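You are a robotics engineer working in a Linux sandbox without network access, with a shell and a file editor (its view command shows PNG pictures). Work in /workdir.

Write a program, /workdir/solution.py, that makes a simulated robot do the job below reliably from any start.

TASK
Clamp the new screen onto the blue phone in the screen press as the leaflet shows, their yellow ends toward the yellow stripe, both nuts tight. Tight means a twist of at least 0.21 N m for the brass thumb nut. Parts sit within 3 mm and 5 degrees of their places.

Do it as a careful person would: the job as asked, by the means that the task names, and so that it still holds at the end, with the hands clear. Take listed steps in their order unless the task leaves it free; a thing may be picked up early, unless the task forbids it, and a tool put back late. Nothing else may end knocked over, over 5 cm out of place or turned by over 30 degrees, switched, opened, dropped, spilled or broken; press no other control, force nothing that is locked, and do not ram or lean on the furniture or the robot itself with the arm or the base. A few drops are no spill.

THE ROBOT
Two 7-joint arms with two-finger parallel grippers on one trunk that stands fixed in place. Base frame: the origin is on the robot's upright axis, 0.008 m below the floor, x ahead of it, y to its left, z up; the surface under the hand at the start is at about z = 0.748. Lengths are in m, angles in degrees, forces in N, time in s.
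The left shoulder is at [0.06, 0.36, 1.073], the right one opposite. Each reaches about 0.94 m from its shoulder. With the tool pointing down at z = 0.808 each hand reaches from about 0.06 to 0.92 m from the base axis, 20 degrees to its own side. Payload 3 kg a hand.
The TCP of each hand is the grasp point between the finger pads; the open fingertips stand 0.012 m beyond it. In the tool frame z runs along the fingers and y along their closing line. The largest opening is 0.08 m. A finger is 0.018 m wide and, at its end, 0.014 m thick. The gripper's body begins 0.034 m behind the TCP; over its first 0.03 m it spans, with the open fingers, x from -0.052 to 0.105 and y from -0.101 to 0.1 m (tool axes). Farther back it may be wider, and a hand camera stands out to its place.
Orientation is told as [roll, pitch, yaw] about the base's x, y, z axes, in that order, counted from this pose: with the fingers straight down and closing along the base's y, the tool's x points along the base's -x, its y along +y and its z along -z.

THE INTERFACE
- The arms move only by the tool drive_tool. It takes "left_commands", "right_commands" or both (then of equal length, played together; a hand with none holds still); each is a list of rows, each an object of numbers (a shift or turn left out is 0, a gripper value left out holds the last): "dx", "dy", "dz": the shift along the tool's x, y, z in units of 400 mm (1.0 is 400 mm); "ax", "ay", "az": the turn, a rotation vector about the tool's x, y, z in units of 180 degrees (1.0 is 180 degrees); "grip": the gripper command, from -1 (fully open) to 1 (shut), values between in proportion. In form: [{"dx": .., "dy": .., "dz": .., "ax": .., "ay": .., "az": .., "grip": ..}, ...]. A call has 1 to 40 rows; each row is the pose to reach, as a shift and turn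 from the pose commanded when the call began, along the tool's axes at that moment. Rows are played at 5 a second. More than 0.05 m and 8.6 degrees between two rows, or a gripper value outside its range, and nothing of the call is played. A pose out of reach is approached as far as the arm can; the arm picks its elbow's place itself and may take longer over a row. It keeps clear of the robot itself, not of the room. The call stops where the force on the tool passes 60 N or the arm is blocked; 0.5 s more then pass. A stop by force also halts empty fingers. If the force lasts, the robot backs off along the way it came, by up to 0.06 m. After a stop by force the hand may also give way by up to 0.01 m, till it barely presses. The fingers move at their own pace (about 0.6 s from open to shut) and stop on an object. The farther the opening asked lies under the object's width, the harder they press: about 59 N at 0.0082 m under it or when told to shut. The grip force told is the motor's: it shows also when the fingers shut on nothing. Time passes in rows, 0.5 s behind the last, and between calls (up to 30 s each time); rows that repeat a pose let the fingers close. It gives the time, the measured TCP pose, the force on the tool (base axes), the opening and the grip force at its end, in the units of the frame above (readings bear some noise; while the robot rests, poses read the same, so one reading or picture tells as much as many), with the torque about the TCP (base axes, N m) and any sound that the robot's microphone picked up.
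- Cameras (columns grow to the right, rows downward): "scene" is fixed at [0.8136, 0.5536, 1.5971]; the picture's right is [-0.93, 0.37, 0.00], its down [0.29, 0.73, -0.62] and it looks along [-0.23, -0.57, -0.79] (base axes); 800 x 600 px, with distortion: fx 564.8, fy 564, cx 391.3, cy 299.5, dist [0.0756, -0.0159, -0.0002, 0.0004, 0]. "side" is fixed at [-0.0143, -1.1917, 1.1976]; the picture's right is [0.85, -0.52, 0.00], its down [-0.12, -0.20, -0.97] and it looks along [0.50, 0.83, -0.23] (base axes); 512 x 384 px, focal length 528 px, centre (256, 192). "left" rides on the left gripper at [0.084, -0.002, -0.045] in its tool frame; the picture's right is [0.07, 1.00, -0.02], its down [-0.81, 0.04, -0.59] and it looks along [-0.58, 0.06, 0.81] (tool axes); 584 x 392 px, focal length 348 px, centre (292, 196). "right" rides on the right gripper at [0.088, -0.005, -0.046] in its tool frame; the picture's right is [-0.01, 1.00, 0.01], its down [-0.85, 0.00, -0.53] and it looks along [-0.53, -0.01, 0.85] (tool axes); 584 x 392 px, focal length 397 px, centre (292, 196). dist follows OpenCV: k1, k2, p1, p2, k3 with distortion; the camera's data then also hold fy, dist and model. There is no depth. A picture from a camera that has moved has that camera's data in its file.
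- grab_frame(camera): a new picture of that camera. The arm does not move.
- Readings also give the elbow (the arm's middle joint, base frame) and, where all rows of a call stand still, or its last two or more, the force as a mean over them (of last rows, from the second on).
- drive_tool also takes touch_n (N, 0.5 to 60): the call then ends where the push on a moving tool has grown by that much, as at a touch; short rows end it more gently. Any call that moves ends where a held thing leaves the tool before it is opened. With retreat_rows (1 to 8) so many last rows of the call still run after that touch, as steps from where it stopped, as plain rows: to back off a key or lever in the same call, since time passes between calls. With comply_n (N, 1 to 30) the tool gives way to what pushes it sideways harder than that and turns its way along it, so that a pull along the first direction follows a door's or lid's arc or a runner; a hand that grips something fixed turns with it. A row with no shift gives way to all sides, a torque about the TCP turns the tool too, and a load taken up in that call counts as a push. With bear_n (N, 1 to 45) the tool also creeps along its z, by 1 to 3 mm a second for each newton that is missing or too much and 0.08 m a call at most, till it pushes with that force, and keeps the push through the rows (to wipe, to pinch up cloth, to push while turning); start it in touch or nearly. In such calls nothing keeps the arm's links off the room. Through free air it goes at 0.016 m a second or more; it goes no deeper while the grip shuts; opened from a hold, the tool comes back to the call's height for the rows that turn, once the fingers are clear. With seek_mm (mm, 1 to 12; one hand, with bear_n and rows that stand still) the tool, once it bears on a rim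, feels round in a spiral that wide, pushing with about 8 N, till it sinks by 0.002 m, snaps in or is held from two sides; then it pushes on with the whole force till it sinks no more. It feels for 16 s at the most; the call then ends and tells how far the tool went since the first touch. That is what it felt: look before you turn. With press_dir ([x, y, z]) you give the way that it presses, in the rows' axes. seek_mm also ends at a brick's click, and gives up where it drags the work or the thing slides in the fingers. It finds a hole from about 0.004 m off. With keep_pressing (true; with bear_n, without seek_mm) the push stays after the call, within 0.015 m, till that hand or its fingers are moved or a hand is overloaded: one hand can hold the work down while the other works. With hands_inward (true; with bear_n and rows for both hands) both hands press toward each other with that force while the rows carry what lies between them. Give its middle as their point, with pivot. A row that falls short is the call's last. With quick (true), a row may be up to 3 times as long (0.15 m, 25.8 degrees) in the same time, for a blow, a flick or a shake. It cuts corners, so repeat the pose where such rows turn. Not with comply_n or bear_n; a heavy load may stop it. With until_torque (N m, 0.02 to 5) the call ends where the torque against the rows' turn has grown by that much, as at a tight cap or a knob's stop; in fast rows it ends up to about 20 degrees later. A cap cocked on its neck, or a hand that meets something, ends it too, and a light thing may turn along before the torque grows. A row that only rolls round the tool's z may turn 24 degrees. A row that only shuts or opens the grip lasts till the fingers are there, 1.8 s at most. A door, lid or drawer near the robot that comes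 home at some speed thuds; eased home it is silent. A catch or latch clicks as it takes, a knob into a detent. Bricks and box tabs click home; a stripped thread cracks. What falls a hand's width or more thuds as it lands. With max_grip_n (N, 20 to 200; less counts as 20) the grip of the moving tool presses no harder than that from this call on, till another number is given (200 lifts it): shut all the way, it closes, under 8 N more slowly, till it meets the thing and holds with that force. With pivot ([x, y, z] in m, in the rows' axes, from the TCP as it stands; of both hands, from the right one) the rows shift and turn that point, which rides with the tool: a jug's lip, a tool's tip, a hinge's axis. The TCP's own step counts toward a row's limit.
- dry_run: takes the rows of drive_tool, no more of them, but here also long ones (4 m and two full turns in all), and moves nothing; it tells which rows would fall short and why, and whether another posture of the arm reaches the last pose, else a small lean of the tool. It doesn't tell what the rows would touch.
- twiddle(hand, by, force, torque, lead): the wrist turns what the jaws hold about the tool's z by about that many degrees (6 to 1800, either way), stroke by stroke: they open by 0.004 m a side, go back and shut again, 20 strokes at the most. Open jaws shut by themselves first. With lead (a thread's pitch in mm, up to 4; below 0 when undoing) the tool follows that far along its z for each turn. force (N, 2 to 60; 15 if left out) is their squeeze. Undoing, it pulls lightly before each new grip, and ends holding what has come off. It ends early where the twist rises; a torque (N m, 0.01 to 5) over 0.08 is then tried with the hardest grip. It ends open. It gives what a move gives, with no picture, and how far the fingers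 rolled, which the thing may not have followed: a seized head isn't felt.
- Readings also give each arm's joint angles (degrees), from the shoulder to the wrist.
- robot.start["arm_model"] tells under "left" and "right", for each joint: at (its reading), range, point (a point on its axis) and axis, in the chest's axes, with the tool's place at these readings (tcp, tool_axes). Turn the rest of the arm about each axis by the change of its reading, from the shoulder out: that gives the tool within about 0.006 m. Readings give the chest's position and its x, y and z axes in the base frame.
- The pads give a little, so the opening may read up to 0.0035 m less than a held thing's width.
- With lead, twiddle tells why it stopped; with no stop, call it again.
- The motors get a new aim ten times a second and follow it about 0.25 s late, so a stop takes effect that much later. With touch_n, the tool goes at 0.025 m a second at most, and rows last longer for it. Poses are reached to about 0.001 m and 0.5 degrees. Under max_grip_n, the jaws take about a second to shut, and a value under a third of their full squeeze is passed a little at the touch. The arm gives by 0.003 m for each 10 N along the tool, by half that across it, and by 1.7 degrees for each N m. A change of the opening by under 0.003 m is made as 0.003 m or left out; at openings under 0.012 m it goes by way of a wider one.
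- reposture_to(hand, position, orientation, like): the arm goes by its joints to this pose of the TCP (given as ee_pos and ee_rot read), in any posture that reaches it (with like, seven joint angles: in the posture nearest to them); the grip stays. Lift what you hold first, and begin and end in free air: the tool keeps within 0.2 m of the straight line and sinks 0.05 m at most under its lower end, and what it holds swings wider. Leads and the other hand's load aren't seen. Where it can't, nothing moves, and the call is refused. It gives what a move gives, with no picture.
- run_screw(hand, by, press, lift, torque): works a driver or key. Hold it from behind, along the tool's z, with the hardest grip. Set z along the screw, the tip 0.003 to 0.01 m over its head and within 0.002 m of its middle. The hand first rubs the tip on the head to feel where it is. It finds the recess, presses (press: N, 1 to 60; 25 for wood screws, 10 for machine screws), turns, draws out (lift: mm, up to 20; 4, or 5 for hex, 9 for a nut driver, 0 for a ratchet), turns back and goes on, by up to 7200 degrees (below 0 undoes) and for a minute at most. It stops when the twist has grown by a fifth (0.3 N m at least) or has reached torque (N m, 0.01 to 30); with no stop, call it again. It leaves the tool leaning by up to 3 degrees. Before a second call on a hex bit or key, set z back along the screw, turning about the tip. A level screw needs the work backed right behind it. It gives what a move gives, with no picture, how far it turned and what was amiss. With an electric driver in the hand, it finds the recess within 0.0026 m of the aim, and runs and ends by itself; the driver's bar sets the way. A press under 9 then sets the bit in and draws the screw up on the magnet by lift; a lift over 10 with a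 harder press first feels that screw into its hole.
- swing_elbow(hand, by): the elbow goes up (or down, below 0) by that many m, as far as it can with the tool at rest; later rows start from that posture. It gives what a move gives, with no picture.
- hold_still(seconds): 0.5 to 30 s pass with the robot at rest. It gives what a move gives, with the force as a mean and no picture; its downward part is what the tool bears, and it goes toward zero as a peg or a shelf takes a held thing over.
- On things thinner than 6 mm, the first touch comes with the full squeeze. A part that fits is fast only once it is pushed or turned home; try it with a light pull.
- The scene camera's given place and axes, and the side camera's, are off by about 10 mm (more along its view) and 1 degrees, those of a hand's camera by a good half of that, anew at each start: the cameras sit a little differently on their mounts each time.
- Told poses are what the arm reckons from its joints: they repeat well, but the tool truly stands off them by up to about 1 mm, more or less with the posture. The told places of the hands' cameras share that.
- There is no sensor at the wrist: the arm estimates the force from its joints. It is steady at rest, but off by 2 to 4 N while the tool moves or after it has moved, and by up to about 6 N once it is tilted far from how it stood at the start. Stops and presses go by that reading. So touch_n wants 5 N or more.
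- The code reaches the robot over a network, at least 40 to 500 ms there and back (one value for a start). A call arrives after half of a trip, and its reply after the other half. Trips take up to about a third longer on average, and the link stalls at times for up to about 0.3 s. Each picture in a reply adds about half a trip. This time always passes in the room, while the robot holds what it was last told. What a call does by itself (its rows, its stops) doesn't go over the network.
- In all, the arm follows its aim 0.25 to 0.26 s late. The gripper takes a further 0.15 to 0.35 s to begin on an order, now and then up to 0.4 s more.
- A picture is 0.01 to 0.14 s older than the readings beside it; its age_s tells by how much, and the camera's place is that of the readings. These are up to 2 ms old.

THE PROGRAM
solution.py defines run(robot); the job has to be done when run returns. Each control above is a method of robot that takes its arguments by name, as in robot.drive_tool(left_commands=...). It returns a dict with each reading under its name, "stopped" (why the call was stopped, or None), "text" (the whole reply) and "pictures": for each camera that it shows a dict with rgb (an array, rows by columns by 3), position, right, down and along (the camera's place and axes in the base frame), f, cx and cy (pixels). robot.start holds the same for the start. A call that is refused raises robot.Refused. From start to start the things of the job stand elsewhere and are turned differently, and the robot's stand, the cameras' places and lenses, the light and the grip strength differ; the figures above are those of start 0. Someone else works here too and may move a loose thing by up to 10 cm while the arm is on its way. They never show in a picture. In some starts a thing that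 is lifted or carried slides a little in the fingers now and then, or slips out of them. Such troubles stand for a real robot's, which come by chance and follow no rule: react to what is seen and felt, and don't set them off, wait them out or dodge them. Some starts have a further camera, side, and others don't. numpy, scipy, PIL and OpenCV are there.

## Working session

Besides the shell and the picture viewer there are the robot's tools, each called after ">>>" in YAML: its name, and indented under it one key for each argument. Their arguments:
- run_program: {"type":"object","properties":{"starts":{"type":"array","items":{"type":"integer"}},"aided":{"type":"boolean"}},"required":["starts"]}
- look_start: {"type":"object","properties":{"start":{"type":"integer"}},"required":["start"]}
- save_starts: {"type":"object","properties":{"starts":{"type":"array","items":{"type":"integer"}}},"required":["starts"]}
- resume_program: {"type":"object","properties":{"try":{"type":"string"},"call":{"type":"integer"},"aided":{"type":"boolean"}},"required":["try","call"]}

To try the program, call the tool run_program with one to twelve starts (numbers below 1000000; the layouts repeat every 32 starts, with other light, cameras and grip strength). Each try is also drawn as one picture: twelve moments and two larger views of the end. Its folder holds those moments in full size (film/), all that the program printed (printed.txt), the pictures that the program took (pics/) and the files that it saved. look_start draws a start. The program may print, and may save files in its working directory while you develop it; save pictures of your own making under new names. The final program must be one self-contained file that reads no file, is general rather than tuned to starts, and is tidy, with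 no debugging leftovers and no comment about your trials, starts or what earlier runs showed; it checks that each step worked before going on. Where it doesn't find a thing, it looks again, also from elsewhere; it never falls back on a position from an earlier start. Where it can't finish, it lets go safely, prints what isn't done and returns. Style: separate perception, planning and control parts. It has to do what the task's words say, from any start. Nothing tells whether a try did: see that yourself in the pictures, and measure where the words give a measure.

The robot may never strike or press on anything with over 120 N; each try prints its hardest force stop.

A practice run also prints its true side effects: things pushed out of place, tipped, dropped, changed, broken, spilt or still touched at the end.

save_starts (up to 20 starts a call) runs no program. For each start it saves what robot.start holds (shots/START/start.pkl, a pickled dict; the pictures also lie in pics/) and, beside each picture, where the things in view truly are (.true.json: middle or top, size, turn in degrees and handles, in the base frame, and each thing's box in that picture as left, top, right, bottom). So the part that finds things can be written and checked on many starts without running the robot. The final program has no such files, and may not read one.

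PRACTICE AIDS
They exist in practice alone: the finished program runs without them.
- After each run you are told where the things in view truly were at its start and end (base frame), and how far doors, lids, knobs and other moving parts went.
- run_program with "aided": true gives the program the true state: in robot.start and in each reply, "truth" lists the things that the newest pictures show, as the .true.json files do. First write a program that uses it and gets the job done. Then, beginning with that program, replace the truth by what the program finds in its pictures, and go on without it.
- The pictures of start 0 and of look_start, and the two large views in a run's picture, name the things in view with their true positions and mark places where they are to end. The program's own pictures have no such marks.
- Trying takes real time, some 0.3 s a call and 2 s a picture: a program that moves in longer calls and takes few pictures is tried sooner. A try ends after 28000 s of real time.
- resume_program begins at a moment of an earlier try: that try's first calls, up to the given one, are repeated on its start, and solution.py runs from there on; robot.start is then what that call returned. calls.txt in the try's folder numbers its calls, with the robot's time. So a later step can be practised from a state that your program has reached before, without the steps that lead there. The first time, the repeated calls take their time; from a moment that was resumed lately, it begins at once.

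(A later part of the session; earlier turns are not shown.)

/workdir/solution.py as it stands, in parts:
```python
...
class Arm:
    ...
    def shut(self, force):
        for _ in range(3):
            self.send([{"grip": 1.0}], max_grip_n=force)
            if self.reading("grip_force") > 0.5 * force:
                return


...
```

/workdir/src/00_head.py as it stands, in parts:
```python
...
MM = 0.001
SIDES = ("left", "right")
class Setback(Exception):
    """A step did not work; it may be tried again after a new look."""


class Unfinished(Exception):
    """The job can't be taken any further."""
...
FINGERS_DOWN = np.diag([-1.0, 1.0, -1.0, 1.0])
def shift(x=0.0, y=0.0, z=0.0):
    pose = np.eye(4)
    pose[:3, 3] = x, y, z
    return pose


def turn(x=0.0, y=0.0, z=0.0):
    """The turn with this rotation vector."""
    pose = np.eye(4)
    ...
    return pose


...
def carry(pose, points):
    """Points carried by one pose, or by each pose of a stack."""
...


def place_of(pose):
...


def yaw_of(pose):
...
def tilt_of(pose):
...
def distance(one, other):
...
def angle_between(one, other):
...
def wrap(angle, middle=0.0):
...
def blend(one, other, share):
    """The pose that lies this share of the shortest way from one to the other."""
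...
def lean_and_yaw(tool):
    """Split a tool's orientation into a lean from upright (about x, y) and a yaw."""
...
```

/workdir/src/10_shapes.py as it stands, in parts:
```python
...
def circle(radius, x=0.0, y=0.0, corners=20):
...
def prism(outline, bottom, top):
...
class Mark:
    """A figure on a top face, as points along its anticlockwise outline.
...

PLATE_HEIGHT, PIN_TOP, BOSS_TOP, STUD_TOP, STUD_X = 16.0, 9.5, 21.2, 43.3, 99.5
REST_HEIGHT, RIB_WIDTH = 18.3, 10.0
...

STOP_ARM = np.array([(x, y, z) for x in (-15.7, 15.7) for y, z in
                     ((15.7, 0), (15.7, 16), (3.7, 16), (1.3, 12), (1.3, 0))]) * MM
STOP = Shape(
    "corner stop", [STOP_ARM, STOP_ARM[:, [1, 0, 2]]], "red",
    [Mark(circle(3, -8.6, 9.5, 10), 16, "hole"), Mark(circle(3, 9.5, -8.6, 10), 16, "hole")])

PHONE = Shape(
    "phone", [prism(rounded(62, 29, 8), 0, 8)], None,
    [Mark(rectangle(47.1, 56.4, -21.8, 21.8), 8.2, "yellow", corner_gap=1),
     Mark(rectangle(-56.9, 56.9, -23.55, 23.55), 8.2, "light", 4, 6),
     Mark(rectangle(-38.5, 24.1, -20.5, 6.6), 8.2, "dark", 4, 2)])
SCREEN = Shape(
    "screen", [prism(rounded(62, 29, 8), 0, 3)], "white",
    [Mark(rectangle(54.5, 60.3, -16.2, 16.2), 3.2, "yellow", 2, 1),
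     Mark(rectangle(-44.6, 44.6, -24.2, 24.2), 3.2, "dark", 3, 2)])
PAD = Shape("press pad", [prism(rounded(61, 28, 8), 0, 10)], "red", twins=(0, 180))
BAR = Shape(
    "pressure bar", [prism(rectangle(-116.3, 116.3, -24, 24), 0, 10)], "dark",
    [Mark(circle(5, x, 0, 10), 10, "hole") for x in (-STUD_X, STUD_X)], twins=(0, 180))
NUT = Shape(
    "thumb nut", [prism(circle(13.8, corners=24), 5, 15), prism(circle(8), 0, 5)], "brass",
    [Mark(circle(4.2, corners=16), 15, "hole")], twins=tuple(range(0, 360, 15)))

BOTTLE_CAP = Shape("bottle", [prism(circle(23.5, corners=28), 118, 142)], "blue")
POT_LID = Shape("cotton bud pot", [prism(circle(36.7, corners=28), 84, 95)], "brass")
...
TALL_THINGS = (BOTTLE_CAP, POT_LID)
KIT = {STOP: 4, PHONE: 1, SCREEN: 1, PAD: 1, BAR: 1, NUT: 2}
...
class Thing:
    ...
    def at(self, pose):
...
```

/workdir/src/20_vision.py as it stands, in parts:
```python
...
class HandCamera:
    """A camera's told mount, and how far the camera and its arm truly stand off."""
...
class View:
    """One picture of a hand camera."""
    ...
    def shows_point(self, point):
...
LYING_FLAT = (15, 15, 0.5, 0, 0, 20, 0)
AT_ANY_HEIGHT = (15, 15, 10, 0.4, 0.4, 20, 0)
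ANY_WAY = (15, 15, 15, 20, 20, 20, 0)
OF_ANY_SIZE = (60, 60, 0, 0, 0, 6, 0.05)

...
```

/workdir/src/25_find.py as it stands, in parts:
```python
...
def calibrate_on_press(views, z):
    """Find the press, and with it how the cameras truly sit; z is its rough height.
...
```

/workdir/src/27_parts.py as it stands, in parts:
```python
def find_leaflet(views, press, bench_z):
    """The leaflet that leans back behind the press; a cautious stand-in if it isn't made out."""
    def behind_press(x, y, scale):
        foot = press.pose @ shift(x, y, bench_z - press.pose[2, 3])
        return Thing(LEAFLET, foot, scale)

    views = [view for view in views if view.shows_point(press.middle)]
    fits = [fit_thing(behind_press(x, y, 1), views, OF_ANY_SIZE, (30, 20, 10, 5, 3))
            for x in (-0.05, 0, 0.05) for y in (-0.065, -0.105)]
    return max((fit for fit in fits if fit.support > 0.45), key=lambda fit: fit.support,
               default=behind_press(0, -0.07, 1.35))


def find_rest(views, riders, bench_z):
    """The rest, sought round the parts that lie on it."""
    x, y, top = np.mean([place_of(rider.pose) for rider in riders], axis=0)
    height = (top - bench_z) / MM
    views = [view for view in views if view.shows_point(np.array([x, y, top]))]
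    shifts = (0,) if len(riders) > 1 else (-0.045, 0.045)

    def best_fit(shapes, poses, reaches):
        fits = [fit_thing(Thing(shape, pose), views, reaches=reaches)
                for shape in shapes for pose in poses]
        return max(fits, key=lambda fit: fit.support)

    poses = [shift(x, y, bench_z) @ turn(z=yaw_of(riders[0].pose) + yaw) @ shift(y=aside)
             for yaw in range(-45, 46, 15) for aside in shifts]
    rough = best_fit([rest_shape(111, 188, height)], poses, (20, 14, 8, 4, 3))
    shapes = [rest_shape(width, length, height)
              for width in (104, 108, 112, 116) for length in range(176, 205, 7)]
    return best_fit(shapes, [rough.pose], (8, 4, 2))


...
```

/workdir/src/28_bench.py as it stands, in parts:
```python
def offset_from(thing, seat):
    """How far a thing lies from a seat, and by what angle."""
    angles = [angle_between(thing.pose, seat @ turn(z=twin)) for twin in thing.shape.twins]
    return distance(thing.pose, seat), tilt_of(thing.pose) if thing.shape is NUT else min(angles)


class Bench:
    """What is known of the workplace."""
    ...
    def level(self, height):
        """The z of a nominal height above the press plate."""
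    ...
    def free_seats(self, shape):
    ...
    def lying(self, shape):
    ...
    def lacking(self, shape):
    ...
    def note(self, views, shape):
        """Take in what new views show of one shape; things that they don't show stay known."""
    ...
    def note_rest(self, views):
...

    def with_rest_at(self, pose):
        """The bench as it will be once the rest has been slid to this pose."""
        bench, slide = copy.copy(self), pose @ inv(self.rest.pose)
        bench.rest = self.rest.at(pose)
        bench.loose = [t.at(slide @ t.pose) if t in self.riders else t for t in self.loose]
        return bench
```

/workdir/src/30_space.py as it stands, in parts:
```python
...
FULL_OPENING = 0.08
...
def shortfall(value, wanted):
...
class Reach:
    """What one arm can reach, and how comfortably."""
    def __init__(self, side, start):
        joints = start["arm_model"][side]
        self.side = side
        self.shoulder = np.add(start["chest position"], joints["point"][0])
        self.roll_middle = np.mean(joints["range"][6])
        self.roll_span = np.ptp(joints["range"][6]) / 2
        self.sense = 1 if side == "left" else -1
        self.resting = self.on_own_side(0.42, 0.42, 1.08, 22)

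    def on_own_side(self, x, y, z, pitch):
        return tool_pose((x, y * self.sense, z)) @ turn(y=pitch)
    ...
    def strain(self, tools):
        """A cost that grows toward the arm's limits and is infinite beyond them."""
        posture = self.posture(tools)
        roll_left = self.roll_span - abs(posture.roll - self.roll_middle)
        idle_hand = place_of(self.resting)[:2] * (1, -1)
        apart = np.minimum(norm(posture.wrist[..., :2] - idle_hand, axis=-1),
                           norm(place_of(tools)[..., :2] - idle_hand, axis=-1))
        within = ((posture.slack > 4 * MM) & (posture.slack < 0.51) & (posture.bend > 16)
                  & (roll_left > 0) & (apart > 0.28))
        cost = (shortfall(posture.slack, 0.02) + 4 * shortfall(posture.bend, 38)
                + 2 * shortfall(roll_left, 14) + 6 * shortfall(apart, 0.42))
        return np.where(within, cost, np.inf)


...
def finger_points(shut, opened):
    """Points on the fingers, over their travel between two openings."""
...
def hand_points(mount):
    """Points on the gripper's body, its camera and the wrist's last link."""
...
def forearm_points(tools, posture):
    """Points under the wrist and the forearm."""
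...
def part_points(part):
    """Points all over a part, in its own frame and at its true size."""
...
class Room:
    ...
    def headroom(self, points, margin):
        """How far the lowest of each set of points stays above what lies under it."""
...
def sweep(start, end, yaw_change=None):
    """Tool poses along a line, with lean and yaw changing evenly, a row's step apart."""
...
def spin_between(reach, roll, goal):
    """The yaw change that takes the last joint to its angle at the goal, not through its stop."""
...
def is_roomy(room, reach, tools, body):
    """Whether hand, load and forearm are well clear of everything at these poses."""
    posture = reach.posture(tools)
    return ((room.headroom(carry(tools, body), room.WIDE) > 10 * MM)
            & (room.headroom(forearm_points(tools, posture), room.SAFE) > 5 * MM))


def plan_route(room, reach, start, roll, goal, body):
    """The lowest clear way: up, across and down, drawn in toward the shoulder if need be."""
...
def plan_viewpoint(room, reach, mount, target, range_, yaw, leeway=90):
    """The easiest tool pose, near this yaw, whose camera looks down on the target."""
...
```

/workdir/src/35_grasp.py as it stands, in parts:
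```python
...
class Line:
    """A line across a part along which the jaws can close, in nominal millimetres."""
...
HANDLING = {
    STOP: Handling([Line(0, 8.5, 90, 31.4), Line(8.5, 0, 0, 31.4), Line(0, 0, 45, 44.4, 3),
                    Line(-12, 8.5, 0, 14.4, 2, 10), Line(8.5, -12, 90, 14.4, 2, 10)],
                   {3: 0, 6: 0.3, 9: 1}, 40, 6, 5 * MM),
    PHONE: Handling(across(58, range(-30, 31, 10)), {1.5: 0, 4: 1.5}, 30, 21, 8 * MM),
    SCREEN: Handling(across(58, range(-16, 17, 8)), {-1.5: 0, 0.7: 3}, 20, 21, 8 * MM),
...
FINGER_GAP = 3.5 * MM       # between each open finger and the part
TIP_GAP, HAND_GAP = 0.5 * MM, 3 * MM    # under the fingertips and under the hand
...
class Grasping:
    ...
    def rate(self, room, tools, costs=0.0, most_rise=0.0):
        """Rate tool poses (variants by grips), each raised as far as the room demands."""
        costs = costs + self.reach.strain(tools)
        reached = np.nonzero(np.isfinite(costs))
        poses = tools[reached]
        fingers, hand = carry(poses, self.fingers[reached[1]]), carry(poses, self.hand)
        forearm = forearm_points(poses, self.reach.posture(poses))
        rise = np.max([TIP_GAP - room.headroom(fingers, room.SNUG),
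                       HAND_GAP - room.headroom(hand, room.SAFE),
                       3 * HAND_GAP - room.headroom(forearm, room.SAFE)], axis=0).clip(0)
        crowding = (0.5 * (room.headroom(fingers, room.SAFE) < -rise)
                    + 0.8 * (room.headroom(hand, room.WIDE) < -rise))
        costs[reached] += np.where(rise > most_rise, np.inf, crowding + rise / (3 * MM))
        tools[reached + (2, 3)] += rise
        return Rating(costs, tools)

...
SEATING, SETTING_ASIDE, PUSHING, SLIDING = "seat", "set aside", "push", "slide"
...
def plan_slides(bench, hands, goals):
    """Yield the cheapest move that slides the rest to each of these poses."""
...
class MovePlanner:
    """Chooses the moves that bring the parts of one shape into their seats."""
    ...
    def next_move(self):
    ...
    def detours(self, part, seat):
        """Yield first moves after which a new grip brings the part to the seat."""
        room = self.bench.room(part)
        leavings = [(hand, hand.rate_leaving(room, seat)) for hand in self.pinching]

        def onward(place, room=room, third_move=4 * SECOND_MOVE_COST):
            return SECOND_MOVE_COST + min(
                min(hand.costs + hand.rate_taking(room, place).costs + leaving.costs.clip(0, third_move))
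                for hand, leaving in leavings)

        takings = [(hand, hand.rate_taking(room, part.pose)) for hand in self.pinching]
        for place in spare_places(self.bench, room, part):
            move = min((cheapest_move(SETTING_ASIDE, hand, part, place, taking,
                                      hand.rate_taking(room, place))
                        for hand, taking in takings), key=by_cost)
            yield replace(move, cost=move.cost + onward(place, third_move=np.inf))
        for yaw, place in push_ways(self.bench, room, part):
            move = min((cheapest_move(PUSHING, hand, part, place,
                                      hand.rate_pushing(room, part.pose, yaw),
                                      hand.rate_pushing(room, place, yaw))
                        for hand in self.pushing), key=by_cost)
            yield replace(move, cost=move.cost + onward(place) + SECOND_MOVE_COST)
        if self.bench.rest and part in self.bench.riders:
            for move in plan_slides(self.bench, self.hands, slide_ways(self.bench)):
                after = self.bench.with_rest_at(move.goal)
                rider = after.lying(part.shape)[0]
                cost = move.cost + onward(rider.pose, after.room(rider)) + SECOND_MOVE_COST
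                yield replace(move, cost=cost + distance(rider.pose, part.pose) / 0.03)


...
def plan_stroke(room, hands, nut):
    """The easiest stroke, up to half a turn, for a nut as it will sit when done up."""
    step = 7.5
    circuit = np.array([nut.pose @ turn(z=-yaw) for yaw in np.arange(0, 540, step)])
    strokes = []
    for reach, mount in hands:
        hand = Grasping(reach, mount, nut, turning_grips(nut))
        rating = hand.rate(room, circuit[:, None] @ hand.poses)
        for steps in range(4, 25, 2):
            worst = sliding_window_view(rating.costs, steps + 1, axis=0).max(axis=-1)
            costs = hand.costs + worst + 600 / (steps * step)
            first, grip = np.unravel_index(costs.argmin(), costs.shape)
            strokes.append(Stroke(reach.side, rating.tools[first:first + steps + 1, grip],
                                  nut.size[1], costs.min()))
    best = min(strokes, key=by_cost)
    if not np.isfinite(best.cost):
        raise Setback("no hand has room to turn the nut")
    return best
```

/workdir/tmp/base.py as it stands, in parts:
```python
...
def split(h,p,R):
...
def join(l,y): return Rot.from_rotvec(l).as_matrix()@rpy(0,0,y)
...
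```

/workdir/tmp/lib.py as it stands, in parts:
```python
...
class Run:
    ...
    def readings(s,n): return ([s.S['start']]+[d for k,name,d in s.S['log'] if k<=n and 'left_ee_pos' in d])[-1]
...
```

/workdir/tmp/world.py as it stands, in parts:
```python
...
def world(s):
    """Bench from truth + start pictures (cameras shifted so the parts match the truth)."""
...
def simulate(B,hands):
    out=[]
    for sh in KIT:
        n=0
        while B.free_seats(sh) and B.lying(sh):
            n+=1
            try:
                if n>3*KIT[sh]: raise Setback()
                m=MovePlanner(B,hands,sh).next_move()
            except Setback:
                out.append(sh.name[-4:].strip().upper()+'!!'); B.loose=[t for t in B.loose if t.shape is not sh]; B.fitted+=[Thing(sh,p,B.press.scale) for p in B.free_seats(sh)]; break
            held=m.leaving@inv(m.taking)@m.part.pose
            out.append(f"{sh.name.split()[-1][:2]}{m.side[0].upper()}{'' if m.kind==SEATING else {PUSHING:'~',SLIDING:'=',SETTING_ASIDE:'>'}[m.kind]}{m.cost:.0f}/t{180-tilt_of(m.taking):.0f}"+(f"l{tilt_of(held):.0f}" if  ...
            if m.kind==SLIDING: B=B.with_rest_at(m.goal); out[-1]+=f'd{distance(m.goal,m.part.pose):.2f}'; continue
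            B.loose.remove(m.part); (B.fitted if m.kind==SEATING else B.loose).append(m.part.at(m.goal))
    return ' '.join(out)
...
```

```bash
cd /workdir && python3 - <<'E'
import re
def sub(f,a,b,n=1):
    s=open(f).read(); assert s.count(a)>=1,(f,a); open(f,'w').write(s.replace(a,b))
f='src/10_shapes.py'
sub(f,'''for x in (-15.7, 15.7) for y, z in
                     ((15.7, 0), (15.7, 16), (3.7, 16), (1.3, 12), (1.3, 0))]) * MM''','''for x in (-15.55, 15.55) for y, z in
                     ((15.55, 0), (15.55, 15.8), (3.5, 15.8), (1.3, 12), (1.3, 0))]) * MM''')
sub(f,'''[Mark(circle(3, -8.6, 9.5, 10), 16, "hole"), Mark(circle(3, 9.5, -8.6, 10), 16, "hole")])''','''[Mark(circle(3, x, y, 10), 15.8, "hole") for x, y in ((-8.55, 9.5), (9.5, -8.55))])''')
sub(f,'''[prism(circle(13.8, corners=24), 5, 15), prism(circle(8), 0, 5)], "brass",
    [Mark(circle(4.2, corners=16), 15, "hole")]''','''[prism(circle(13.75, corners=24), 4, 14.8), prism(circle(8), 0, 4)], "brass",
    [Mark(circle(4.3, corners=16), 14.8, "hole")]''')
f='src/35_grasp.py'
sub(f,'Line(0, 8.5, 90, 31.4), Line(8.5, 0, 0, 31.4), Line(0, 0, 45, 44.4, 3)','Line(0, 8.5, 90, 31.1), Line(8.5, 0, 0, 31.1), Line(0, 0, 45, 44.0, 3)')
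sub(f,'14.4','14.25')
sub(f,'27.6','27.5')
sub(f,'''    step = 7.5
''','''    step = 8
''')
sub(f,'range(4, 25, 2)','range(3, 22, 2)')
sub(f,'up to half a turn','of less than half a turn')
f='src/30_space.py'
sub(f,'''        self.resting = self.on_own_side(0.42, 0.42, 1.08, 22)
''','''        self.resting = self.on_own_side(0.42, 0.42, 1.08, 22)
        self.missed = []        # poses that the arm set out for and did not get to
''')
sub(f,'''        return np.where(within, cost, np.inf)
''','''        for pose in self.missed:
            cost += 12 * shortfall(distance(tools, pose) / 0.15 + angle_between(tools, pose) / 40, 1)
        return np.where(within, cost, np.inf)
''')
sub(f,'''(room.headroom(forearm_points(tools, posture), room.SAFE) > 5 * MM))''','''(room.headroom(forearm_points(tools, posture), room.WIDE) > 5 * MM))''')
sub('src/35_grasp.py','3 * HAND_GAP - room.headroom(forearm, room.SAFE)','3 * HAND_GAP - room.headroom(forearm, room.WIDE)')
f='src/27_parts.py'
sub(f,'''    views = [view for view in views if view.shows_point(press.middle)]
''','''    views = showing(views, press.middle)
''')
sub(f,'''    views = [view for view in views if view.shows_point(np.array([x, y, top]))]
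''','''    views = showing(views, np.array([x, y, top]))
''')
sub(f,'''def find_leaflet(''','''def showing(views, point):
    """The views that show a point, or all of them if none does."""
    return [view for view in views if view.shows_point(point)] or views


def find_leaflet(''')
f='src/28_bench.py'
sub(f,'''    def with_rest_at(self, pose):
        """The bench as it will be once the rest has been slid to this pose."""
        bench, slide = copy.copy(self), pose @ inv(self.rest.pose)
        bench.rest = self.rest.at(pose)
        bench.loose = [t.at(slide @ t.pose) if t in self.riders else t for t in self.loose]
        return bench
''','''    def forget(self, thing):
        self.loose = [other for other in self.loose if other is not thing]
        self.fitted = [other for other in self.fitted if other is not thing]

    def relocate(self, thing, pose):
        """Note a loose thing's new pose; the rest takes along what lies on it."""
        moved, step = [thing], pose @ inv(thing.pose)
        if thing is self.rest:
            moved, self.rest = self.riders, thing.at(pose)
        self.loose = [t.at(step @ t.pose) if t in moved else t for t in self.loose]
''')
sub('src/35_grasp.py','''                after = self.bench.with_rest_at(move.goal)
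''','''                after = copy.copy(self.bench)
                after.relocate(after.rest, move.goal)
''')
sub('tmp/world.py','B=B.with_rest_at(m.goal)','B.relocate(B.rest,m.goal)')
E
cat > src/40_control.py <<'E'
# =============================================================================
# Control: one arm
# =============================================================================

def told_tool_pose(readings, side):
    pose = shift(*readings[f"{side}_ee_pos"])
    pose[:3, :3] = Rotation.from_euler("xyz", readings[f"{side}_ee_rot"], degrees=True).as_matrix()
    return pose @ FINGERS_DOWN


def in_steps(start, poses):
    """The same way, filled in so that no step is longer than a row may be."""
    steps = []
    for end in poses:
        size = max(distance(start, end) / 0.04, angle_between(start, end) / 8.4)
        if size > 1e-3:
            count = int(size) + 1
            steps += [blend(start, end, (i + 1) / count) for i in range(count)]
        start = end
    return steps


class Arm:
    """One arm with its gripper and camera, driven in poses of the base frame."""

    ROWS_PER_CALL = 21      # keeps the turn of one call under half a circle

    def __init__(self, robot, side):
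        self.robot, self.side = robot, side
        self.readings = robot.start
        self.reach = Reach(side, robot.start)
        self.told_aim = told_tool_pose(robot.start, side)
        self.camera = HandCamera(robot.start["pictures"][side], self.told_aim)
        self.easy_joints = self.reading("joint angles")
        self.load = None    # the part in the jaws, in the tool's frame

    def reading(self, name):
        return np.asarray(self.readings[f"{self.side}_{name}"], float)

    @property
    def pose(self):
        return self.camera.arm_error @ told_tool_pose(self.readings, self.side)

    @property
    def aim(self):
        """The pose last commanded, from which the rows of the next call count."""
        return self.camera.arm_error @ self.told_aim

    @aim.setter
    def aim(self, pose):
        self.told_aim = inv(self.camera.arm_error) @ pose

    @property
    def opening(self):
        return float(self.reading("opening"))

    @property
    def roll(self):
        return self.reading("joint angles")[6]

    @property
    def is_contorted(self):
        return abs(self.reading("joint angles")[[0, 2]]).max() > 80

    @property
    def body(self):
        """Points on the hand, its fingers and its load, in the tool's frame."""
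        points = [hand_points(self.camera.mount), finger_points(self.opening, self.opening)]
        if self.load:
            points.append(carry(self.load.pose, part_points(self.load)))
        return np.vstack(points)

    def look(self):
        picture = self.robot.grab_frame(camera=self.side)["pictures"][self.side]
        return View(picture, self.camera, self.opening)

    def send(self, rows, **options):
        self.readings = self.robot.drive_tool(**{f"{self.side}_commands": rows}, **options)
        return self.readings["stopped"]

    def row(self, pose):
        step = inv(self.aim) @ pose
        values = np.r_[place_of(step) / 0.4, Rotation.from_matrix(step[:3, :3]).as_rotvec() / np.pi]
        return dict(zip(("dx", "dy", "dz", "ax", "ay", "az"), values.tolist()))

    def follow(self, poses, in_contact=False, **options):
        """Drive through these poses; returns why the arm stopped early, or None.

        The commanded pose can't be read. It is kept here, and drawn toward the
        measured pose whenever nothing pushes the tool off it.
        """
        steps = in_steps(self.aim, poses)
        for first in range(0, len(steps), self.ROWS_PER_CALL):
            leg = steps[first:first + self.ROWS_PER_CALL]
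            stopped = self.send([self.row(pose) for pose in leg], **options)
            if stopped or distance(self.pose, leg[-1]) > 6 * MM \
                    or angle_between(self.pose, leg[-1]) > 3:
                self.aim = self.pose
                return stopped or "it fell short"
            self.aim = blend(leg[-1], self.pose, 0.0 if in_contact else 0.35)
        return None

    def go(self, poses):
        stopped = self.follow(poses)
        if stopped:
            self.reach.missed.append(poses[-1])
            raise Setback(f"the {self.side} arm stopped: {stopped}")

    def rise(self, height):
        self.go([shift(z=height) @ self.aim])

    def feel_toward(self, goal, slow=0.02, touch=7.0):
        """Go straight for the goal, the last part slowly; returns how far short a touch left it."""
        length = max(distance(self.aim, goal), 0.1 * MM)
        marks = np.r_[np.arange(0, min(slow, length), 2.5 * MM), np.arange(slow, length, 5 * MM)]
        poses = [blend(goal, self.aim, mark / length) for mark in marks[::-1]]
        self.follow(poses, in_contact=True, touch_n=touch)
        return distance(self.pose, goal)

    def feel_round(self):
        """Bear down lightly and feel round in a spiral for a way in."""
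        self.send([self.row(self.aim)] * 2, bear_n=8, seek_mm=5, press_dir=(-self.aim[2, :3]).tolist())
        self.aim = self.pose

    def unwind(self):
        """Take the easiest posture that leaves the tool where it is."""
        with suppress(self.robot.Refused):
            self.readings = self.robot.reposture_to(
                hand=self.side, position=self.reading("ee_pos").tolist(),
                orientation=self.reading("ee_rot").tolist(), like=self.easy_joints.tolist())
            self.aim = self.pose

    def open(self, opening=FULL_OPENING):
        self.send([{"grip": 1 - 2 * min(opening, FULL_OPENING) / FULL_OPENING}])
        self.load = None

    def shut(self, force):
        for _ in range(3):
            self.send([{"grip": 1.0}], max_grip_n=force)
            if self.reading("grip_force") > min(0.5 * force, 30):
                return


E
cat > src/45_rig.py <<'E'
# =============================================================================
# Control: getting about the bench and looking
# =============================================================================

ROUGH_PLATE_Z = 0.748 + PLATE_HEIGHT * MM / 2

# Rounds of stations high over each hand's own half of the bench: x, y, z and pitch.
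NEAR_ROUND = ((0.42, 0.14, 1.08, 22), (0.56, 0.14, 1.09, 14), (0.70, 0.14, 1.10, 5),
              (0.70, 0.42, 1.10, 5), (0.56, 0.42, 1.09, 14))
WIDE_ROUND = ((0.36, 0.10, 1.10, 8), (0.62, 0.02, 1.14, 25), (0.72, 0.28, 1.14, 32),
              (0.58, 0.54, 1.14, 25), (0.36, 0.54, 1.10, 8))
CALIBRATION_YAWS = (-50, 20, 90, 160)


class Rig:
    """Both arms, of which one rests while the other works, and what they have seen."""

    def __init__(self, robot):
        self.arms = {side: Arm(robot, side) for side in SIDES}
        self.bench = None

    @property
    def hands(self):
        return [(arm.reach, arm.camera.mount) for arm in self.arms.values()]

    def nearest_arms(self, point):
        return sorted(self.arms.values(), key=lambda arm: norm(arm.reach.shoulder - point))

    def drive(self, arm, goal):
        arm.go(plan_route(self.bench.room(), arm.reach, arm.aim, arm.roll, goal, arm.body))

    def park(self, *arms):
        for arm in arms or self.arms.values():
            if distance(arm.aim, arm.reach.resting) > 0.01:
                self.drive(arm, arm.reach.resting)
            if arm.is_contorted:
                arm.unwind()

    def travel(self, arm, goal):
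        self.park(*(other for other in self.arms.values() if other is not arm))
        self.drive(arm, goal)

    def look_at(self, arm, target, range_, yaw, leeway=90):
        self.travel(arm, plan_viewpoint(self.bench.room(), arm.reach, arm.camera.mount,
                                        target, range_, yaw, leeway))
        view = arm.look()
        for shape in TALL_THINGS:
            self.bench.note([view], shape)
        return view

    def look_over(self, arm, thing, tool):
        """A view of a thing from above, with the hand turned about as this tool pose is."""
        return self.look_at(arm, thing.middle, 0.14 + 0.5 * max(thing.size), lean_and_yaw(tool)[1])

    def look_round(self, arm, target, range_, yaws=(-50, 50, 150)):
        """Views of one spot from several sides, as far as the arm gets there."""
        views = []
        for yaw in yaws:
            with suppress(Setback):
                views.append(self.look_at(arm, target, range_, -yaw * arm.reach.sense, leeway=30))
        return views

    def survey(self, stations):
        """Views of the whole bench, from well above everything on it."""
        def visit(arm, goal):
            arm.follow(sweep(arm.aim, goal, spin_between(arm.reach, arm.roll, goal)))
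            return arm.look()

        if self.bench:
            self.park()
        views = [visit(arm, arm.reach.resting) for arm in self.arms.values()]
        for arm in self.arms.values():
            views += [visit(arm, arm.reach.on_own_side(*station)) for station in stations]
            arm.go(sweep(arm.aim, arm.reach.resting))
        return views

    def get_bearings(self):
        """Find the press and all else, and calibrate both cameras on close views of the press."""
        views = [arm.look() for arm in self.arms.values()]
        for stations in (NEAR_ROUND, WIDE_ROUND):
            views += self.survey(stations)
            press = calibrate_on_press(views, ROUGH_PLATE_Z)
            if press:
                break
        else:
            raise Unfinished("the screen press was not found")
        self.bench = Bench(press, views)
        for arm in self.arms.values():
            views += self.look_round(arm, place_of(press.model @ shift(x=0.03)), 0.23, CALIBRATION_YAWS)
        self.bench = Bench(calibrate_on_press(views, self.bench.level(0)) or press, views)

    def search(self, shape, spot=None):
        """Look for a missing part: round the spot where it was last, then all over."""
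        if spot is not None:
            self.bench.note(self.look_round(self.nearest_arms(spot)[0], spot, 0.26), shape)
        for stations in (NEAR_ROUND, WIDE_ROUND):
            if self.bench.lacking(shape):
                self.bench.note(self.survey(stations), shape)


E
cat > src/50_job.py <<'E'
# =============================================================================
# Control: handling the parts
# =============================================================================

HOVER = 0.045           # how far over a grip the hand stops and feels its way down
JAMMED = 2.5 * MM       # a touch that comes this much too early has met something else
SLIDING_IN_JAWS = (4, 0.5, 4, 0, 6, 1, 0)


class Transfer:
    """One planned move, carried out with a check after each stage."""

    def __init__(self, rig, move):
        self.rig, self.bench, self.arm = rig, rig.bench, rig.arms[move.side]
        self.move, self.name = move, move.part.shape.name
        self.opening = move.width + 2 * FINGER_GAP

    def carry_out(self):
        move, arm = self.move, self.arm
        if arm.is_contorted:
            self.rig.park(arm)
        arm.open(self.opening)
        part = self.size_up()
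        taking = self.tool_at(part)
        if arm.feel_toward(taking) > JAMMED:
            arm.reach.missed.append(taking)
            raise Setback(f"the fingers met something beside the {self.name}")
        if move.kind in (PUSHING, SLIDING):
            self.drag()
        else:
            self.grip(part, taking)
            self.set_down(move.leaving @ inv(move.taking) @ move.part.pose)
            self.inspect(part.at(move.goal))

    def tool_at(self, part):
        return part.pose @ inv(self.move.part.pose) @ self.move.taking

    def size_up(self):
        """Look at the part from above, then from close by; returns it as it truly lies."""
        views = [self.rig.look_over(self.arm, self.move.part, self.move.taking)]
        self.rig.travel(self.arm, shift(z=HOVER) @ self.tool_at(self.still_there(views)))
        return self.still_there(views + [self.arm.look()])

    def still_there(self, views):
        planned = self.move.part
        is_part = planned.shape in KIT
        part = fit_thing(planned, views, AT_ANY_HEIGHT if is_part else LYING_FLAT, (12, 6, 3, 2))
        support = fit_thing(part, views[-1:], reaches=(4, 2), least_shown=0.2).support
        if support < 0.55 and is_part:
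            self.bench.forget(planned)
            raise Setback(f"the {self.name} is no longer where it was", planned.middle)
        if support < 0.2:
            self.bench.note_rest(views)
            raise Setback(f"the {self.name} is no longer where it was")
        if not is_near(part, planned.pose, 4 * MM, 5):
            self.bench.relocate(planned, part.pose)
            raise Setback(f"the {self.name} has shifted")
        return part

    def drag(self):
        """Push a part, or slide the rest, along what it lies on."""
        move, arm = self.move, self.arm
        start = place_of(arm.aim)
        if move.kind == SLIDING:
            arm.shut(25)
        arm.feel_toward(shift(*place_of(move.leaving) - place_of(move.taking)) @ arm.aim, 0, 15)
        self.bench.relocate(move.part, shift(*place_of(arm.aim)[:2] - start[:2]) @ move.part.pose)
        self.let_go()

    def grip(self, part, taking):
        arm = self.arm
        arm.shut(HANDLING[part.shape].force)
        self.bench.forget(self.move.part)
        if not self.holds():
            arm.open(self.opening)
            raise Setback(f"the jaws did not get the {self.name}", part.middle)
        x, _, z = place_of(inv(arm.pose) @ taking)
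        arm.load = part.at(shift(x, 0, z) @ inv(taking) @ part.pose)

    def holds(self):
        return -4.5 * MM < self.arm.opening - self.move.width < 2.5 * MM

    def load_as_seen(self):
        """The part in the tool's frame, as the hand's own camera shows it."""
        arm = self.arm
        seen = fit_thing(arm.load.at(arm.pose @ arm.load.pose), [arm.look()], SLIDING_IN_JAWS,
                         (24, 12, 6, 3, 2), 0.15, arm.pose)
        return replace(seen, pose=inv(arm.pose) @ seen.pose)

    def set_down(self, release):
        """Carry the part to this pose and let go, allowing for any slide in the jaws."""
        arm = self.arm
        before = self.load_as_seen()
        arm.rise(0.015)
        room = self.bench.room()
        lift = 0.012 - room.headroom(carry(release, part_points(arm.load)), room.WIDE)
        for attempt in range(3):
            self.rig.travel(arm, shift(z=lift) @ release @ inv(arm.load.pose))
            if not self.holds():
                raise Setback(f"the {self.name} has slipped")
            after = self.load_as_seen()
            if min(before.support, after.support) > 0.5 and not is_near(after, before.pose, 1.3 * MM, 2.5):
                arm.load, before = arm.load.at(after.pose @ inv(before.pose) @ arm.load.pose), after
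                arm.go([shift(z=lift) @ release @ inv(arm.load.pose)])
            leaving = release @ inv(arm.load.pose)
            arm.feel_toward(leaving, slow=lift)
            if attempt and arm.pose[2, 3] - leaving[2, 3] > JAMMED and self.move.kind == SEATING:
                arm.feel_round()
            if arm.pose[2, 3] - leaving[2, 3] < JAMMED:
                break
        self.let_go()

    def let_go(self):
        self.arm.open(self.opening)
        self.arm.rise(HOVER)

    def inspect(self, placed):
        """Look whether the part lies as it should, a second time if it seems not to."""
        self.bench.loose.append(placed)
        views = [self.arm.look(), self.rig.look_over(self.arm, placed, self.arm.aim)]
        seen = fit_thing(placed, views, ANY_WAY, (12, 6, 3, 2))
        if seen.support < 0.4 or not is_near(seen, placed.pose, 2.5 * MM, 4):
            views += self.rig.look_round(self.arm, placed.middle, 0.2)
            seen = fit_thing(placed, views, ANY_WAY, (20, 12, 6, 3, 2))
        self.bench.forget(placed)
        if seen.support < 0.4:
            raise Setback(f"the {self.name} is not where it was put", placed.middle)
        if self.move.kind == SEATING and is_near(seen, placed.pose, 2.8 * MM, 4.5):
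            self.bench.fitted.append(placed)
        else:
            self.bench.loose.append(seen)


class Tightening:
    """Runs one nut down its thread, stroke by stroke, and does it up."""

    RUNNING_GRIP, HARDEST_GRIP = 45, 200
    # The arm's sense of twist is good to 0.15 N m, so 0.21 N m is passed with a margin.
    SEATED_TWIST, TIGHT_TWIST = 0.35, 0.55
    MOST_TURNS = 8

    def __init__(self, rig, nut):
        self.rig, self.bench, self.nut = rig, rig.bench, nut
        self.done_up = nut.at(shift(z=self.bench.level(BAR_TOP) - nut.pose[2, 3]) @ nut.pose)
        self.stroke = plan_stroke(self.bench.room(nut), rig.hands, self.done_up)
        self.arm = rig.arms[self.stroke.side]

    def carry_out(self):
        arm, tools = self.arm, self.stroke.tools
        if arm.is_contorted:
            self.rig.park(arm)
        arm.open(self.stroke.width + 2 * FINGER_GAP)
        self.rig.travel(arm, shift(z=HOVER) @ tools[0])
        if arm.feel_toward(tools[0]) > JAMMED:
            arm.reach.missed.append(tools[0])
            raise Setback("the fingers met something beside the nut")
        for _ in range(int(self.MOST_TURNS * 360 / angle_between(tools[0], tools[-1]))):
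            if self.wind(tools, self.RUNNING_GRIP, self.SEATED_TWIST) and self.nip_up():
                break
        is_tight = sum(self.nip_up() for _ in range(2)) > 0
        arm.rise(HOVER)
        if not self.is_down():
            raise Setback("the nut has not come down onto the bar")
        if not is_tight:
            raise Setback("the nut did not get tight")

    def wind(self, tools, grip, twist):
        """Turn the nut along these poses and go back; returns whether the twist ended the turn."""
        arm = self.arm
        arm.shut(grip)
        if abs(arm.opening - self.stroke.width) > 4.5 * MM:
            self.bench.forget(self.nut)
            raise Setback("the nut is not on its stud", self.nut.middle)
        stopped = arm.follow(tools[1:], in_contact=True, until_torque=twist)
        arm.open(self.stroke.width + 2 * FINGER_GAP)
        if stopped and "torque" not in stopped:
            arm.reach.missed.append(arm.pose)
            raise Setback(f"the {arm.side} arm stopped: {stopped}")
        arm.go(tools[angle_between(tools, arm.pose).argmin()::-1])
        return bool(stopped)

    def nip_up(self):
        tools = self.stroke.tools[:7]
        slowly = [blend(one, other, share) for one, other in zip(tools, tools[1:])
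                  for share in np.arange(0, 1, 0.2)]
        return self.wind(np.array(slowly), self.HARDEST_GRIP, self.TIGHT_TWIST)

    def is_down(self):
        views = [self.arm.look(), self.rig.look_over(self.arm, self.nut, self.arm.aim)]
        seen = max((fit_thing(nut, views, ON_ITS_AXIS) for nut in (self.nut, self.done_up)),
                   key=lambda fit: fit.support)
        return seen.support > 0.4 and distance(seen.pose, self.done_up.pose) < 2.5 * MM


# =============================================================================
# The job
# =============================================================================

class Job:
    """The leaflet's steps, each tried again after a setback."""

    def __init__(self, robot):
        self.rig = Rig(robot)
        self.rest_home = None   # where the rest stood before it was slid
        self.tight = []

    @property
    def bench(self):
        return self.rig.bench

    def steps(self):
        yield "find the press and the parts", self.rig.get_bearings
        for shape, count in KIT.items():
            yield f"seat the {shape.name}{'s' * (count > 1)}", lambda shape=shape: self.install(shape)
        yield "do up both nuts", self.do_up_nuts
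        yield "put the parts rest back", self.put_rest_back
        yield "take the hands clear", self.rig.park

    def persist(self, step, tries=12):
        for _ in range(tries):
            try:
                return step()
            except Setback as setback:
                print(f"Setback: {setback}")
                self.spot = setback.spot
                self.get_clear()
        raise Unfinished("there were too many setbacks")

    def get_clear(self):
        """Lay down what a hand still holds, and draw the hands up out of the work."""
        for arm in self.rig.arms.values():
            if arm.load:
                self.spot = arm.load.at(arm.pose @ arm.load.pose).middle
                if arm.opening > 8 * MM:
                    arm.feel_toward(shift(z=self.bench.z - self.spot[2]) @ arm.aim)
                self.spot[2] = self.bench.level(0)
            if arm.reading("grip_force") > 2:
                arm.open(arm.opening + 2 * FINGER_GAP)
            if self.bench and arm.aim[2, 3] < self.bench.level(STUD_TOP + 30):
                arm.follow([shift(z=HOVER) @ arm.aim])

    def install(self, shape):
        for _ in range(6 * KIT[shape]):
            if not self.bench.free_seats(shape):
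                return
            if self.bench.lacking(shape):
                self.rig.search(shape, self.spot)
            if not self.bench.lying(shape):
                raise Unfinished(f"the {shape.name} was not found")
            move = MovePlanner(self.bench, self.rig.hands, shape).next_move()
            if move.kind == SLIDING and self.rest_home is None:
                self.rest_home = move.part.pose
            Transfer(self.rig, move).carry_out()
        raise Unfinished(f"the {shape.name} does not stay in its seat")

    def do_up_nuts(self):
        self.install(NUT)
        for nut in self.bench.fitted:
            if nut.shape is NUT and nut not in self.tight:
                Tightening(self.rig, nut).carry_out()
                self.tight.append(nut)

    def put_rest_back(self):
        if self.rest_home is not None and distance(self.bench.rest.pose, self.rest_home) > 0.025:
            move = next(plan_slides(self.bench, self.rig.hands, [self.rest_home]))
            if not np.isfinite(move.cost):
                raise Unfinished("no hand can slide the parts rest back")
            Transfer(self.rig, move).carry_out()


def run(robot):
    job = Job(robot)
    job.spot = None
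    to_do = list(job.steps())
    try:
        while to_do:
            job.persist(to_do[0][1])
            to_do.pop(0)
        print("Done: the screen is clamped onto the phone and both nuts are tight.")
    except (Unfinished, robot.Refused) as reason:
        print(f"Stopped, as {reason}. Not done: {'; '.join(name for name, _ in to_do)}.")
        with suppress(Setback, robot.Refused):
            job.get_clear()
            if job.bench:
                job.rig.park()
E
python3 - <<'E'
def sub(f,a,b,n=1):
    s=open(f).read(); assert s.count(a)>=1,(f,a); open(f,'w').write(s.replace(a,b))
sub('/workdir/src/00_head.py','''    """A step did not work; it may be tried again after a new look."""
''','''    """A step did not work and may be tried again; spot is where a lost part was last."""

    def __init__(self, what, spot=None):
        super().__init__(what)
        self.spot = spot
''')
sub('/workdir/src/10_shapes.py','PLATE_HEIGHT, PIN_TOP, BOSS_TOP, STUD_TOP, STUD_X = 16.0, 9.5, 21.2, 43.3, 99.5','PLATE_HEIGHT, PIN_TOP, BOSS_TOP, BAR_TOP, STUD_TOP, STUD_X = 16.0, 9.5, 21.2, 31.2, 43.3, 99.5')
sub('/workdir/src/20_vision.py','OF_ANY_SIZE =','ON_ITS_AXIS = (0.3, 0.3, 10, 0, 0, 0, 0)\nOF_ANY_SIZE =')
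sub('/workdir/src/28_bench.py','''def offset_from(thing, seat):
    """How far a thing lies from a seat, and by what angle."""
    angles = [angle_between(thing.pose, seat @ turn(z=twin)) for twin in thing.shape.twins]
    return distance(thing.pose, seat), tilt_of(thing.pose) if thing.shape is NUT else min(angles)
''','''def is_near(thing, pose, most_shift, most_turn):
    """Whether a thing lies at this pose, or at one that is as good."""
    angle = min(angle_between(thing.pose, pose @ turn(z=twin)) for twin in thing.shape.twins)
    if thing.shape is NUT:
        angle = tilt_of(inv(pose) @ thing.pose)
    return norm(thing.middle - thing.at(pose).middle) < most_shift and angle < most_turn
''')
E
cat > tmp/dev.py <<'E'


import pickle, traceback, builtins, time, os
np.set_printoptions(precision=2, suppress=True, linewidth=200)
_run = run
_log = open('log.txt', 'w'); _t0 = time.time()
def print(*a, **k): builtins.print(' '.join(' '.join(map(str, a)).split()), file=_log, flush=True)
def L(*a): print(f'[{SPY.n} t{SPY.t:.0f}]', *a)
NAMES={'corner stop':STOP,'brass thumb nut':NUT,'red press pad':PAD,'new white screen':SCREEN,'screenless blue phone':PHONE,'black pressure bar':BAR,'cleaning alcohol bottle':BOTTLE_CAP,'cotton bud pot':POT_LID}
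class Spy:
    def __init__(s, r): s.r, s.start, s.n, s.truth, s.t, s.log = r, r.start, 0, [], 0, []
    def __getattr__(s, name):
        def call(**k):
            out = getattr(s.r, name)(**k); s.n += 1; s.t = out.get('t', s.t)
            if name == 'grab_frame': s.truth = out.get('truth') or []
            s.log.append((s.n, name, {a: b for a, b in out.items() if a != 'pictures'}))
            if out.get('stopped') and 'torque grew' not in out['stopped']: L('stop:', out['stopped'][8:90])
            if name == 'reposture_to': L('reposture', k['hand'], out[k['hand'] + '_joint angles'])
            if 'seek_mm' in k: L('seek', [l[:200] for l in out['text'].splitlines() if not l.startswith(('left_', 'right_', 'chest', 't:'))])
            for line in out['text'].splitlines():
                if 'sound' in line.lower() or 'heard' in line.lower(): L('!', line[:100])
            return out
        return call
def six(p): return np.r_[place_of(p) / MM, Rotation.from_matrix(p[:3, :3]).as_rotvec(degrees=True)].round(1)
def dif(a, b): return np.r_[(a.middle - b.middle) / MM, Rotation.from_matrix(a.pose[:3, :3] @ b.pose[:3, :3].T).as_rotvec(degrees=True)].round(1)
def vs_truth(t):
    c = [x for x in SPY.truth if NAMES.get(x['name']) is t.shape or ('rest' in x['name'] and 'rest' in t.shape.name)]
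    if not c: return ''
    x = min(c, key=lambda x: norm(x['centre'] - t.middle))
    return f"T {((x['centre'] - t.middle) / MM).round(1)} yaw {wrap(4*(x['yaw'] - yaw_of(t.pose)))/4:.0f} tilt {x.get('tilt')}"
def hook(cls, name, before=None, after=None):
    f = getattr(cls, name)
    def g(s, *a, **k):
        if before: before(s, *a)
        r = f(s, *a, **k)
        if after: after(s, r, *a)
        return r
    setattr(cls, name, g)
_fit = fit_thing
def fit_thing(thing, views, *a, **k):
    r = _fit(thing, views, *a, **k); who = traceback.extract_stack(limit=3); names = [w.name for w in who[:2]]
    for n in ('still_there', 'inspect', 'is_down'):
        if n in names: L(' ', n, len(views), dif(r, thing), f'{r.support:.2f}', vs_truth(r if n == 'still_there' else thing))
    return r
def show_bench(rig, *_):
    B = rig.bench; L('bench', place_of(B.press.pose) / MM, f'{yaw_of(B.press.pose):.1f} s{B.press.scale:.4f} z{B.z/MM:.1f} sup{B.press.support:.2f} leaf', six(inv(B.press.pose) @ B.leaflet.pose), f'{B.leaflet.scale:.2f} {B.leaflet.support:.2f}', [six(x.camera.mount_error) for x in rig.arms.values()], [six(x.camera.arm_error)[:3] for x in rig.arms.values()])
    print('  ', ' '.join(f'{t.shape.name.split()[-1]}:{t.support:.2f}' for t in B.loose + [B.rest] if t))
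def show_move(s):
    m = s.move; L('MOVE', m.kind, m.side, m.part.shape.name, (m.part.middle * 100).round(1), (place_of(m.goal) * 100).round(1), f'w{m.width/MM:.0f} cost {m.cost:.1f} tilt {180-tilt_of(m.taking):.0f} lean {tilt_of(m.leaving@inv(m.taking)@m.part.pose):.0f} drop {((m.leaving@inv(m.taking)@m.part.pose)[2,3]-m.goal[2,3])/MM:.1f}'); snapshot()
def show_stroke(s):
    t = s.stroke.tools; L('MOVE tighten', s.stroke.side, f'arc {angle_between(t[0], t[-1]):.0f} tilt {180-tilt_of(t[0]):.0f} cost {s.stroke.cost:.1f}'); s.turned = 0; snapshot()
def show_wind(s, r, tools, grip, twist):
    d = [d for n, name, d in SPY.log[-5:] if d.get('stopped')]
    a = angle_between(told_tool_pose(d[-1], s.arm.side) if r else tools[-1], tools[0]); s.turned += a
    if r or grip > 100: L('  wind', grip, r, f'{a:.0f} total {s.turned/360:.2f}')
hook(Rig, 'get_bearings', after=show_bench)
hook(Rig, 'search', before=lambda s, sh, *a: (L('SEARCH', sh.name, a), snapshot()), after=lambda s, r, sh, *a: L('  found', [(t.middle * 100, f'{t.support:.2f} tilt {tilt_of(t.pose):.0f}', vs_truth(t)) for t in s.bench.lying(sh)]))
hook(Transfer, 'carry_out', before=show_move)
hook(Transfer, 'holds', after=lambda s, r: L('  holds', f'{(s.arm.opening - s.move.width)/MM:.1f}', s.arm.reading('grip_force')))
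hook(Transfer, 'load_as_seen', after=lambda s, r, *a: L('  in_hand', dif(r, s.arm.load), f'{r.support:.2f}', vs_truth(s.arm.load.at(s.arm.pose @ s.arm.load.pose))))
hook(Arm, 'feel_toward', after=lambda s, r, *a: L('  feel', f'{r/MM:.1f}', s.reading('wrist_force')))
hook(Tightening, 'carry_out', before=show_stroke)
hook(Tightening, 'wind', after=show_wind)
hook(Job, '__init__', before=lambda s, r: globals().update(JOB=s))
SNAPS = {}
def bench_state():
    B = JOB.bench; th = lambda t: t and (t.shape.name, t.pose, t.scale, t.shape.size)
    return B and dict(press=th(B.press), leaflet=th(B.leaflet), rest=th(B.rest), loose=[th(t) for t in B.loose], fitted=[th(t) for t in B.fitted])
def snapshot(): SNAPS[SPY.n] = bench_state()
def save_state():
    st = dict(SPY.start); st['pictures'] = {s: st['pictures'][s] for s in SIDES if s in st['pictures']}
    pickle.dump(dict(start=st, log=SPY.log, cams={s: vars(a.camera) for s, a in JOB.rig.arms.items()}, bench=bench_state(), snaps=SNAPS), open('state.pkl', 'wb'))
def run(robot):
    global SPY; SPY = Spy(robot); SPY.Refused = robot.Refused
    try: _run(SPY)
    except Exception: traceback.print_exc(file=_log); traceback.print_exc(limit=-2, file=__import__('sys').stdout); _log.flush()
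    L('END real', round(time.time() - _t0)); save_state()
E
sh mk.sh tmp/dev.py
```

```text
(no output)
```

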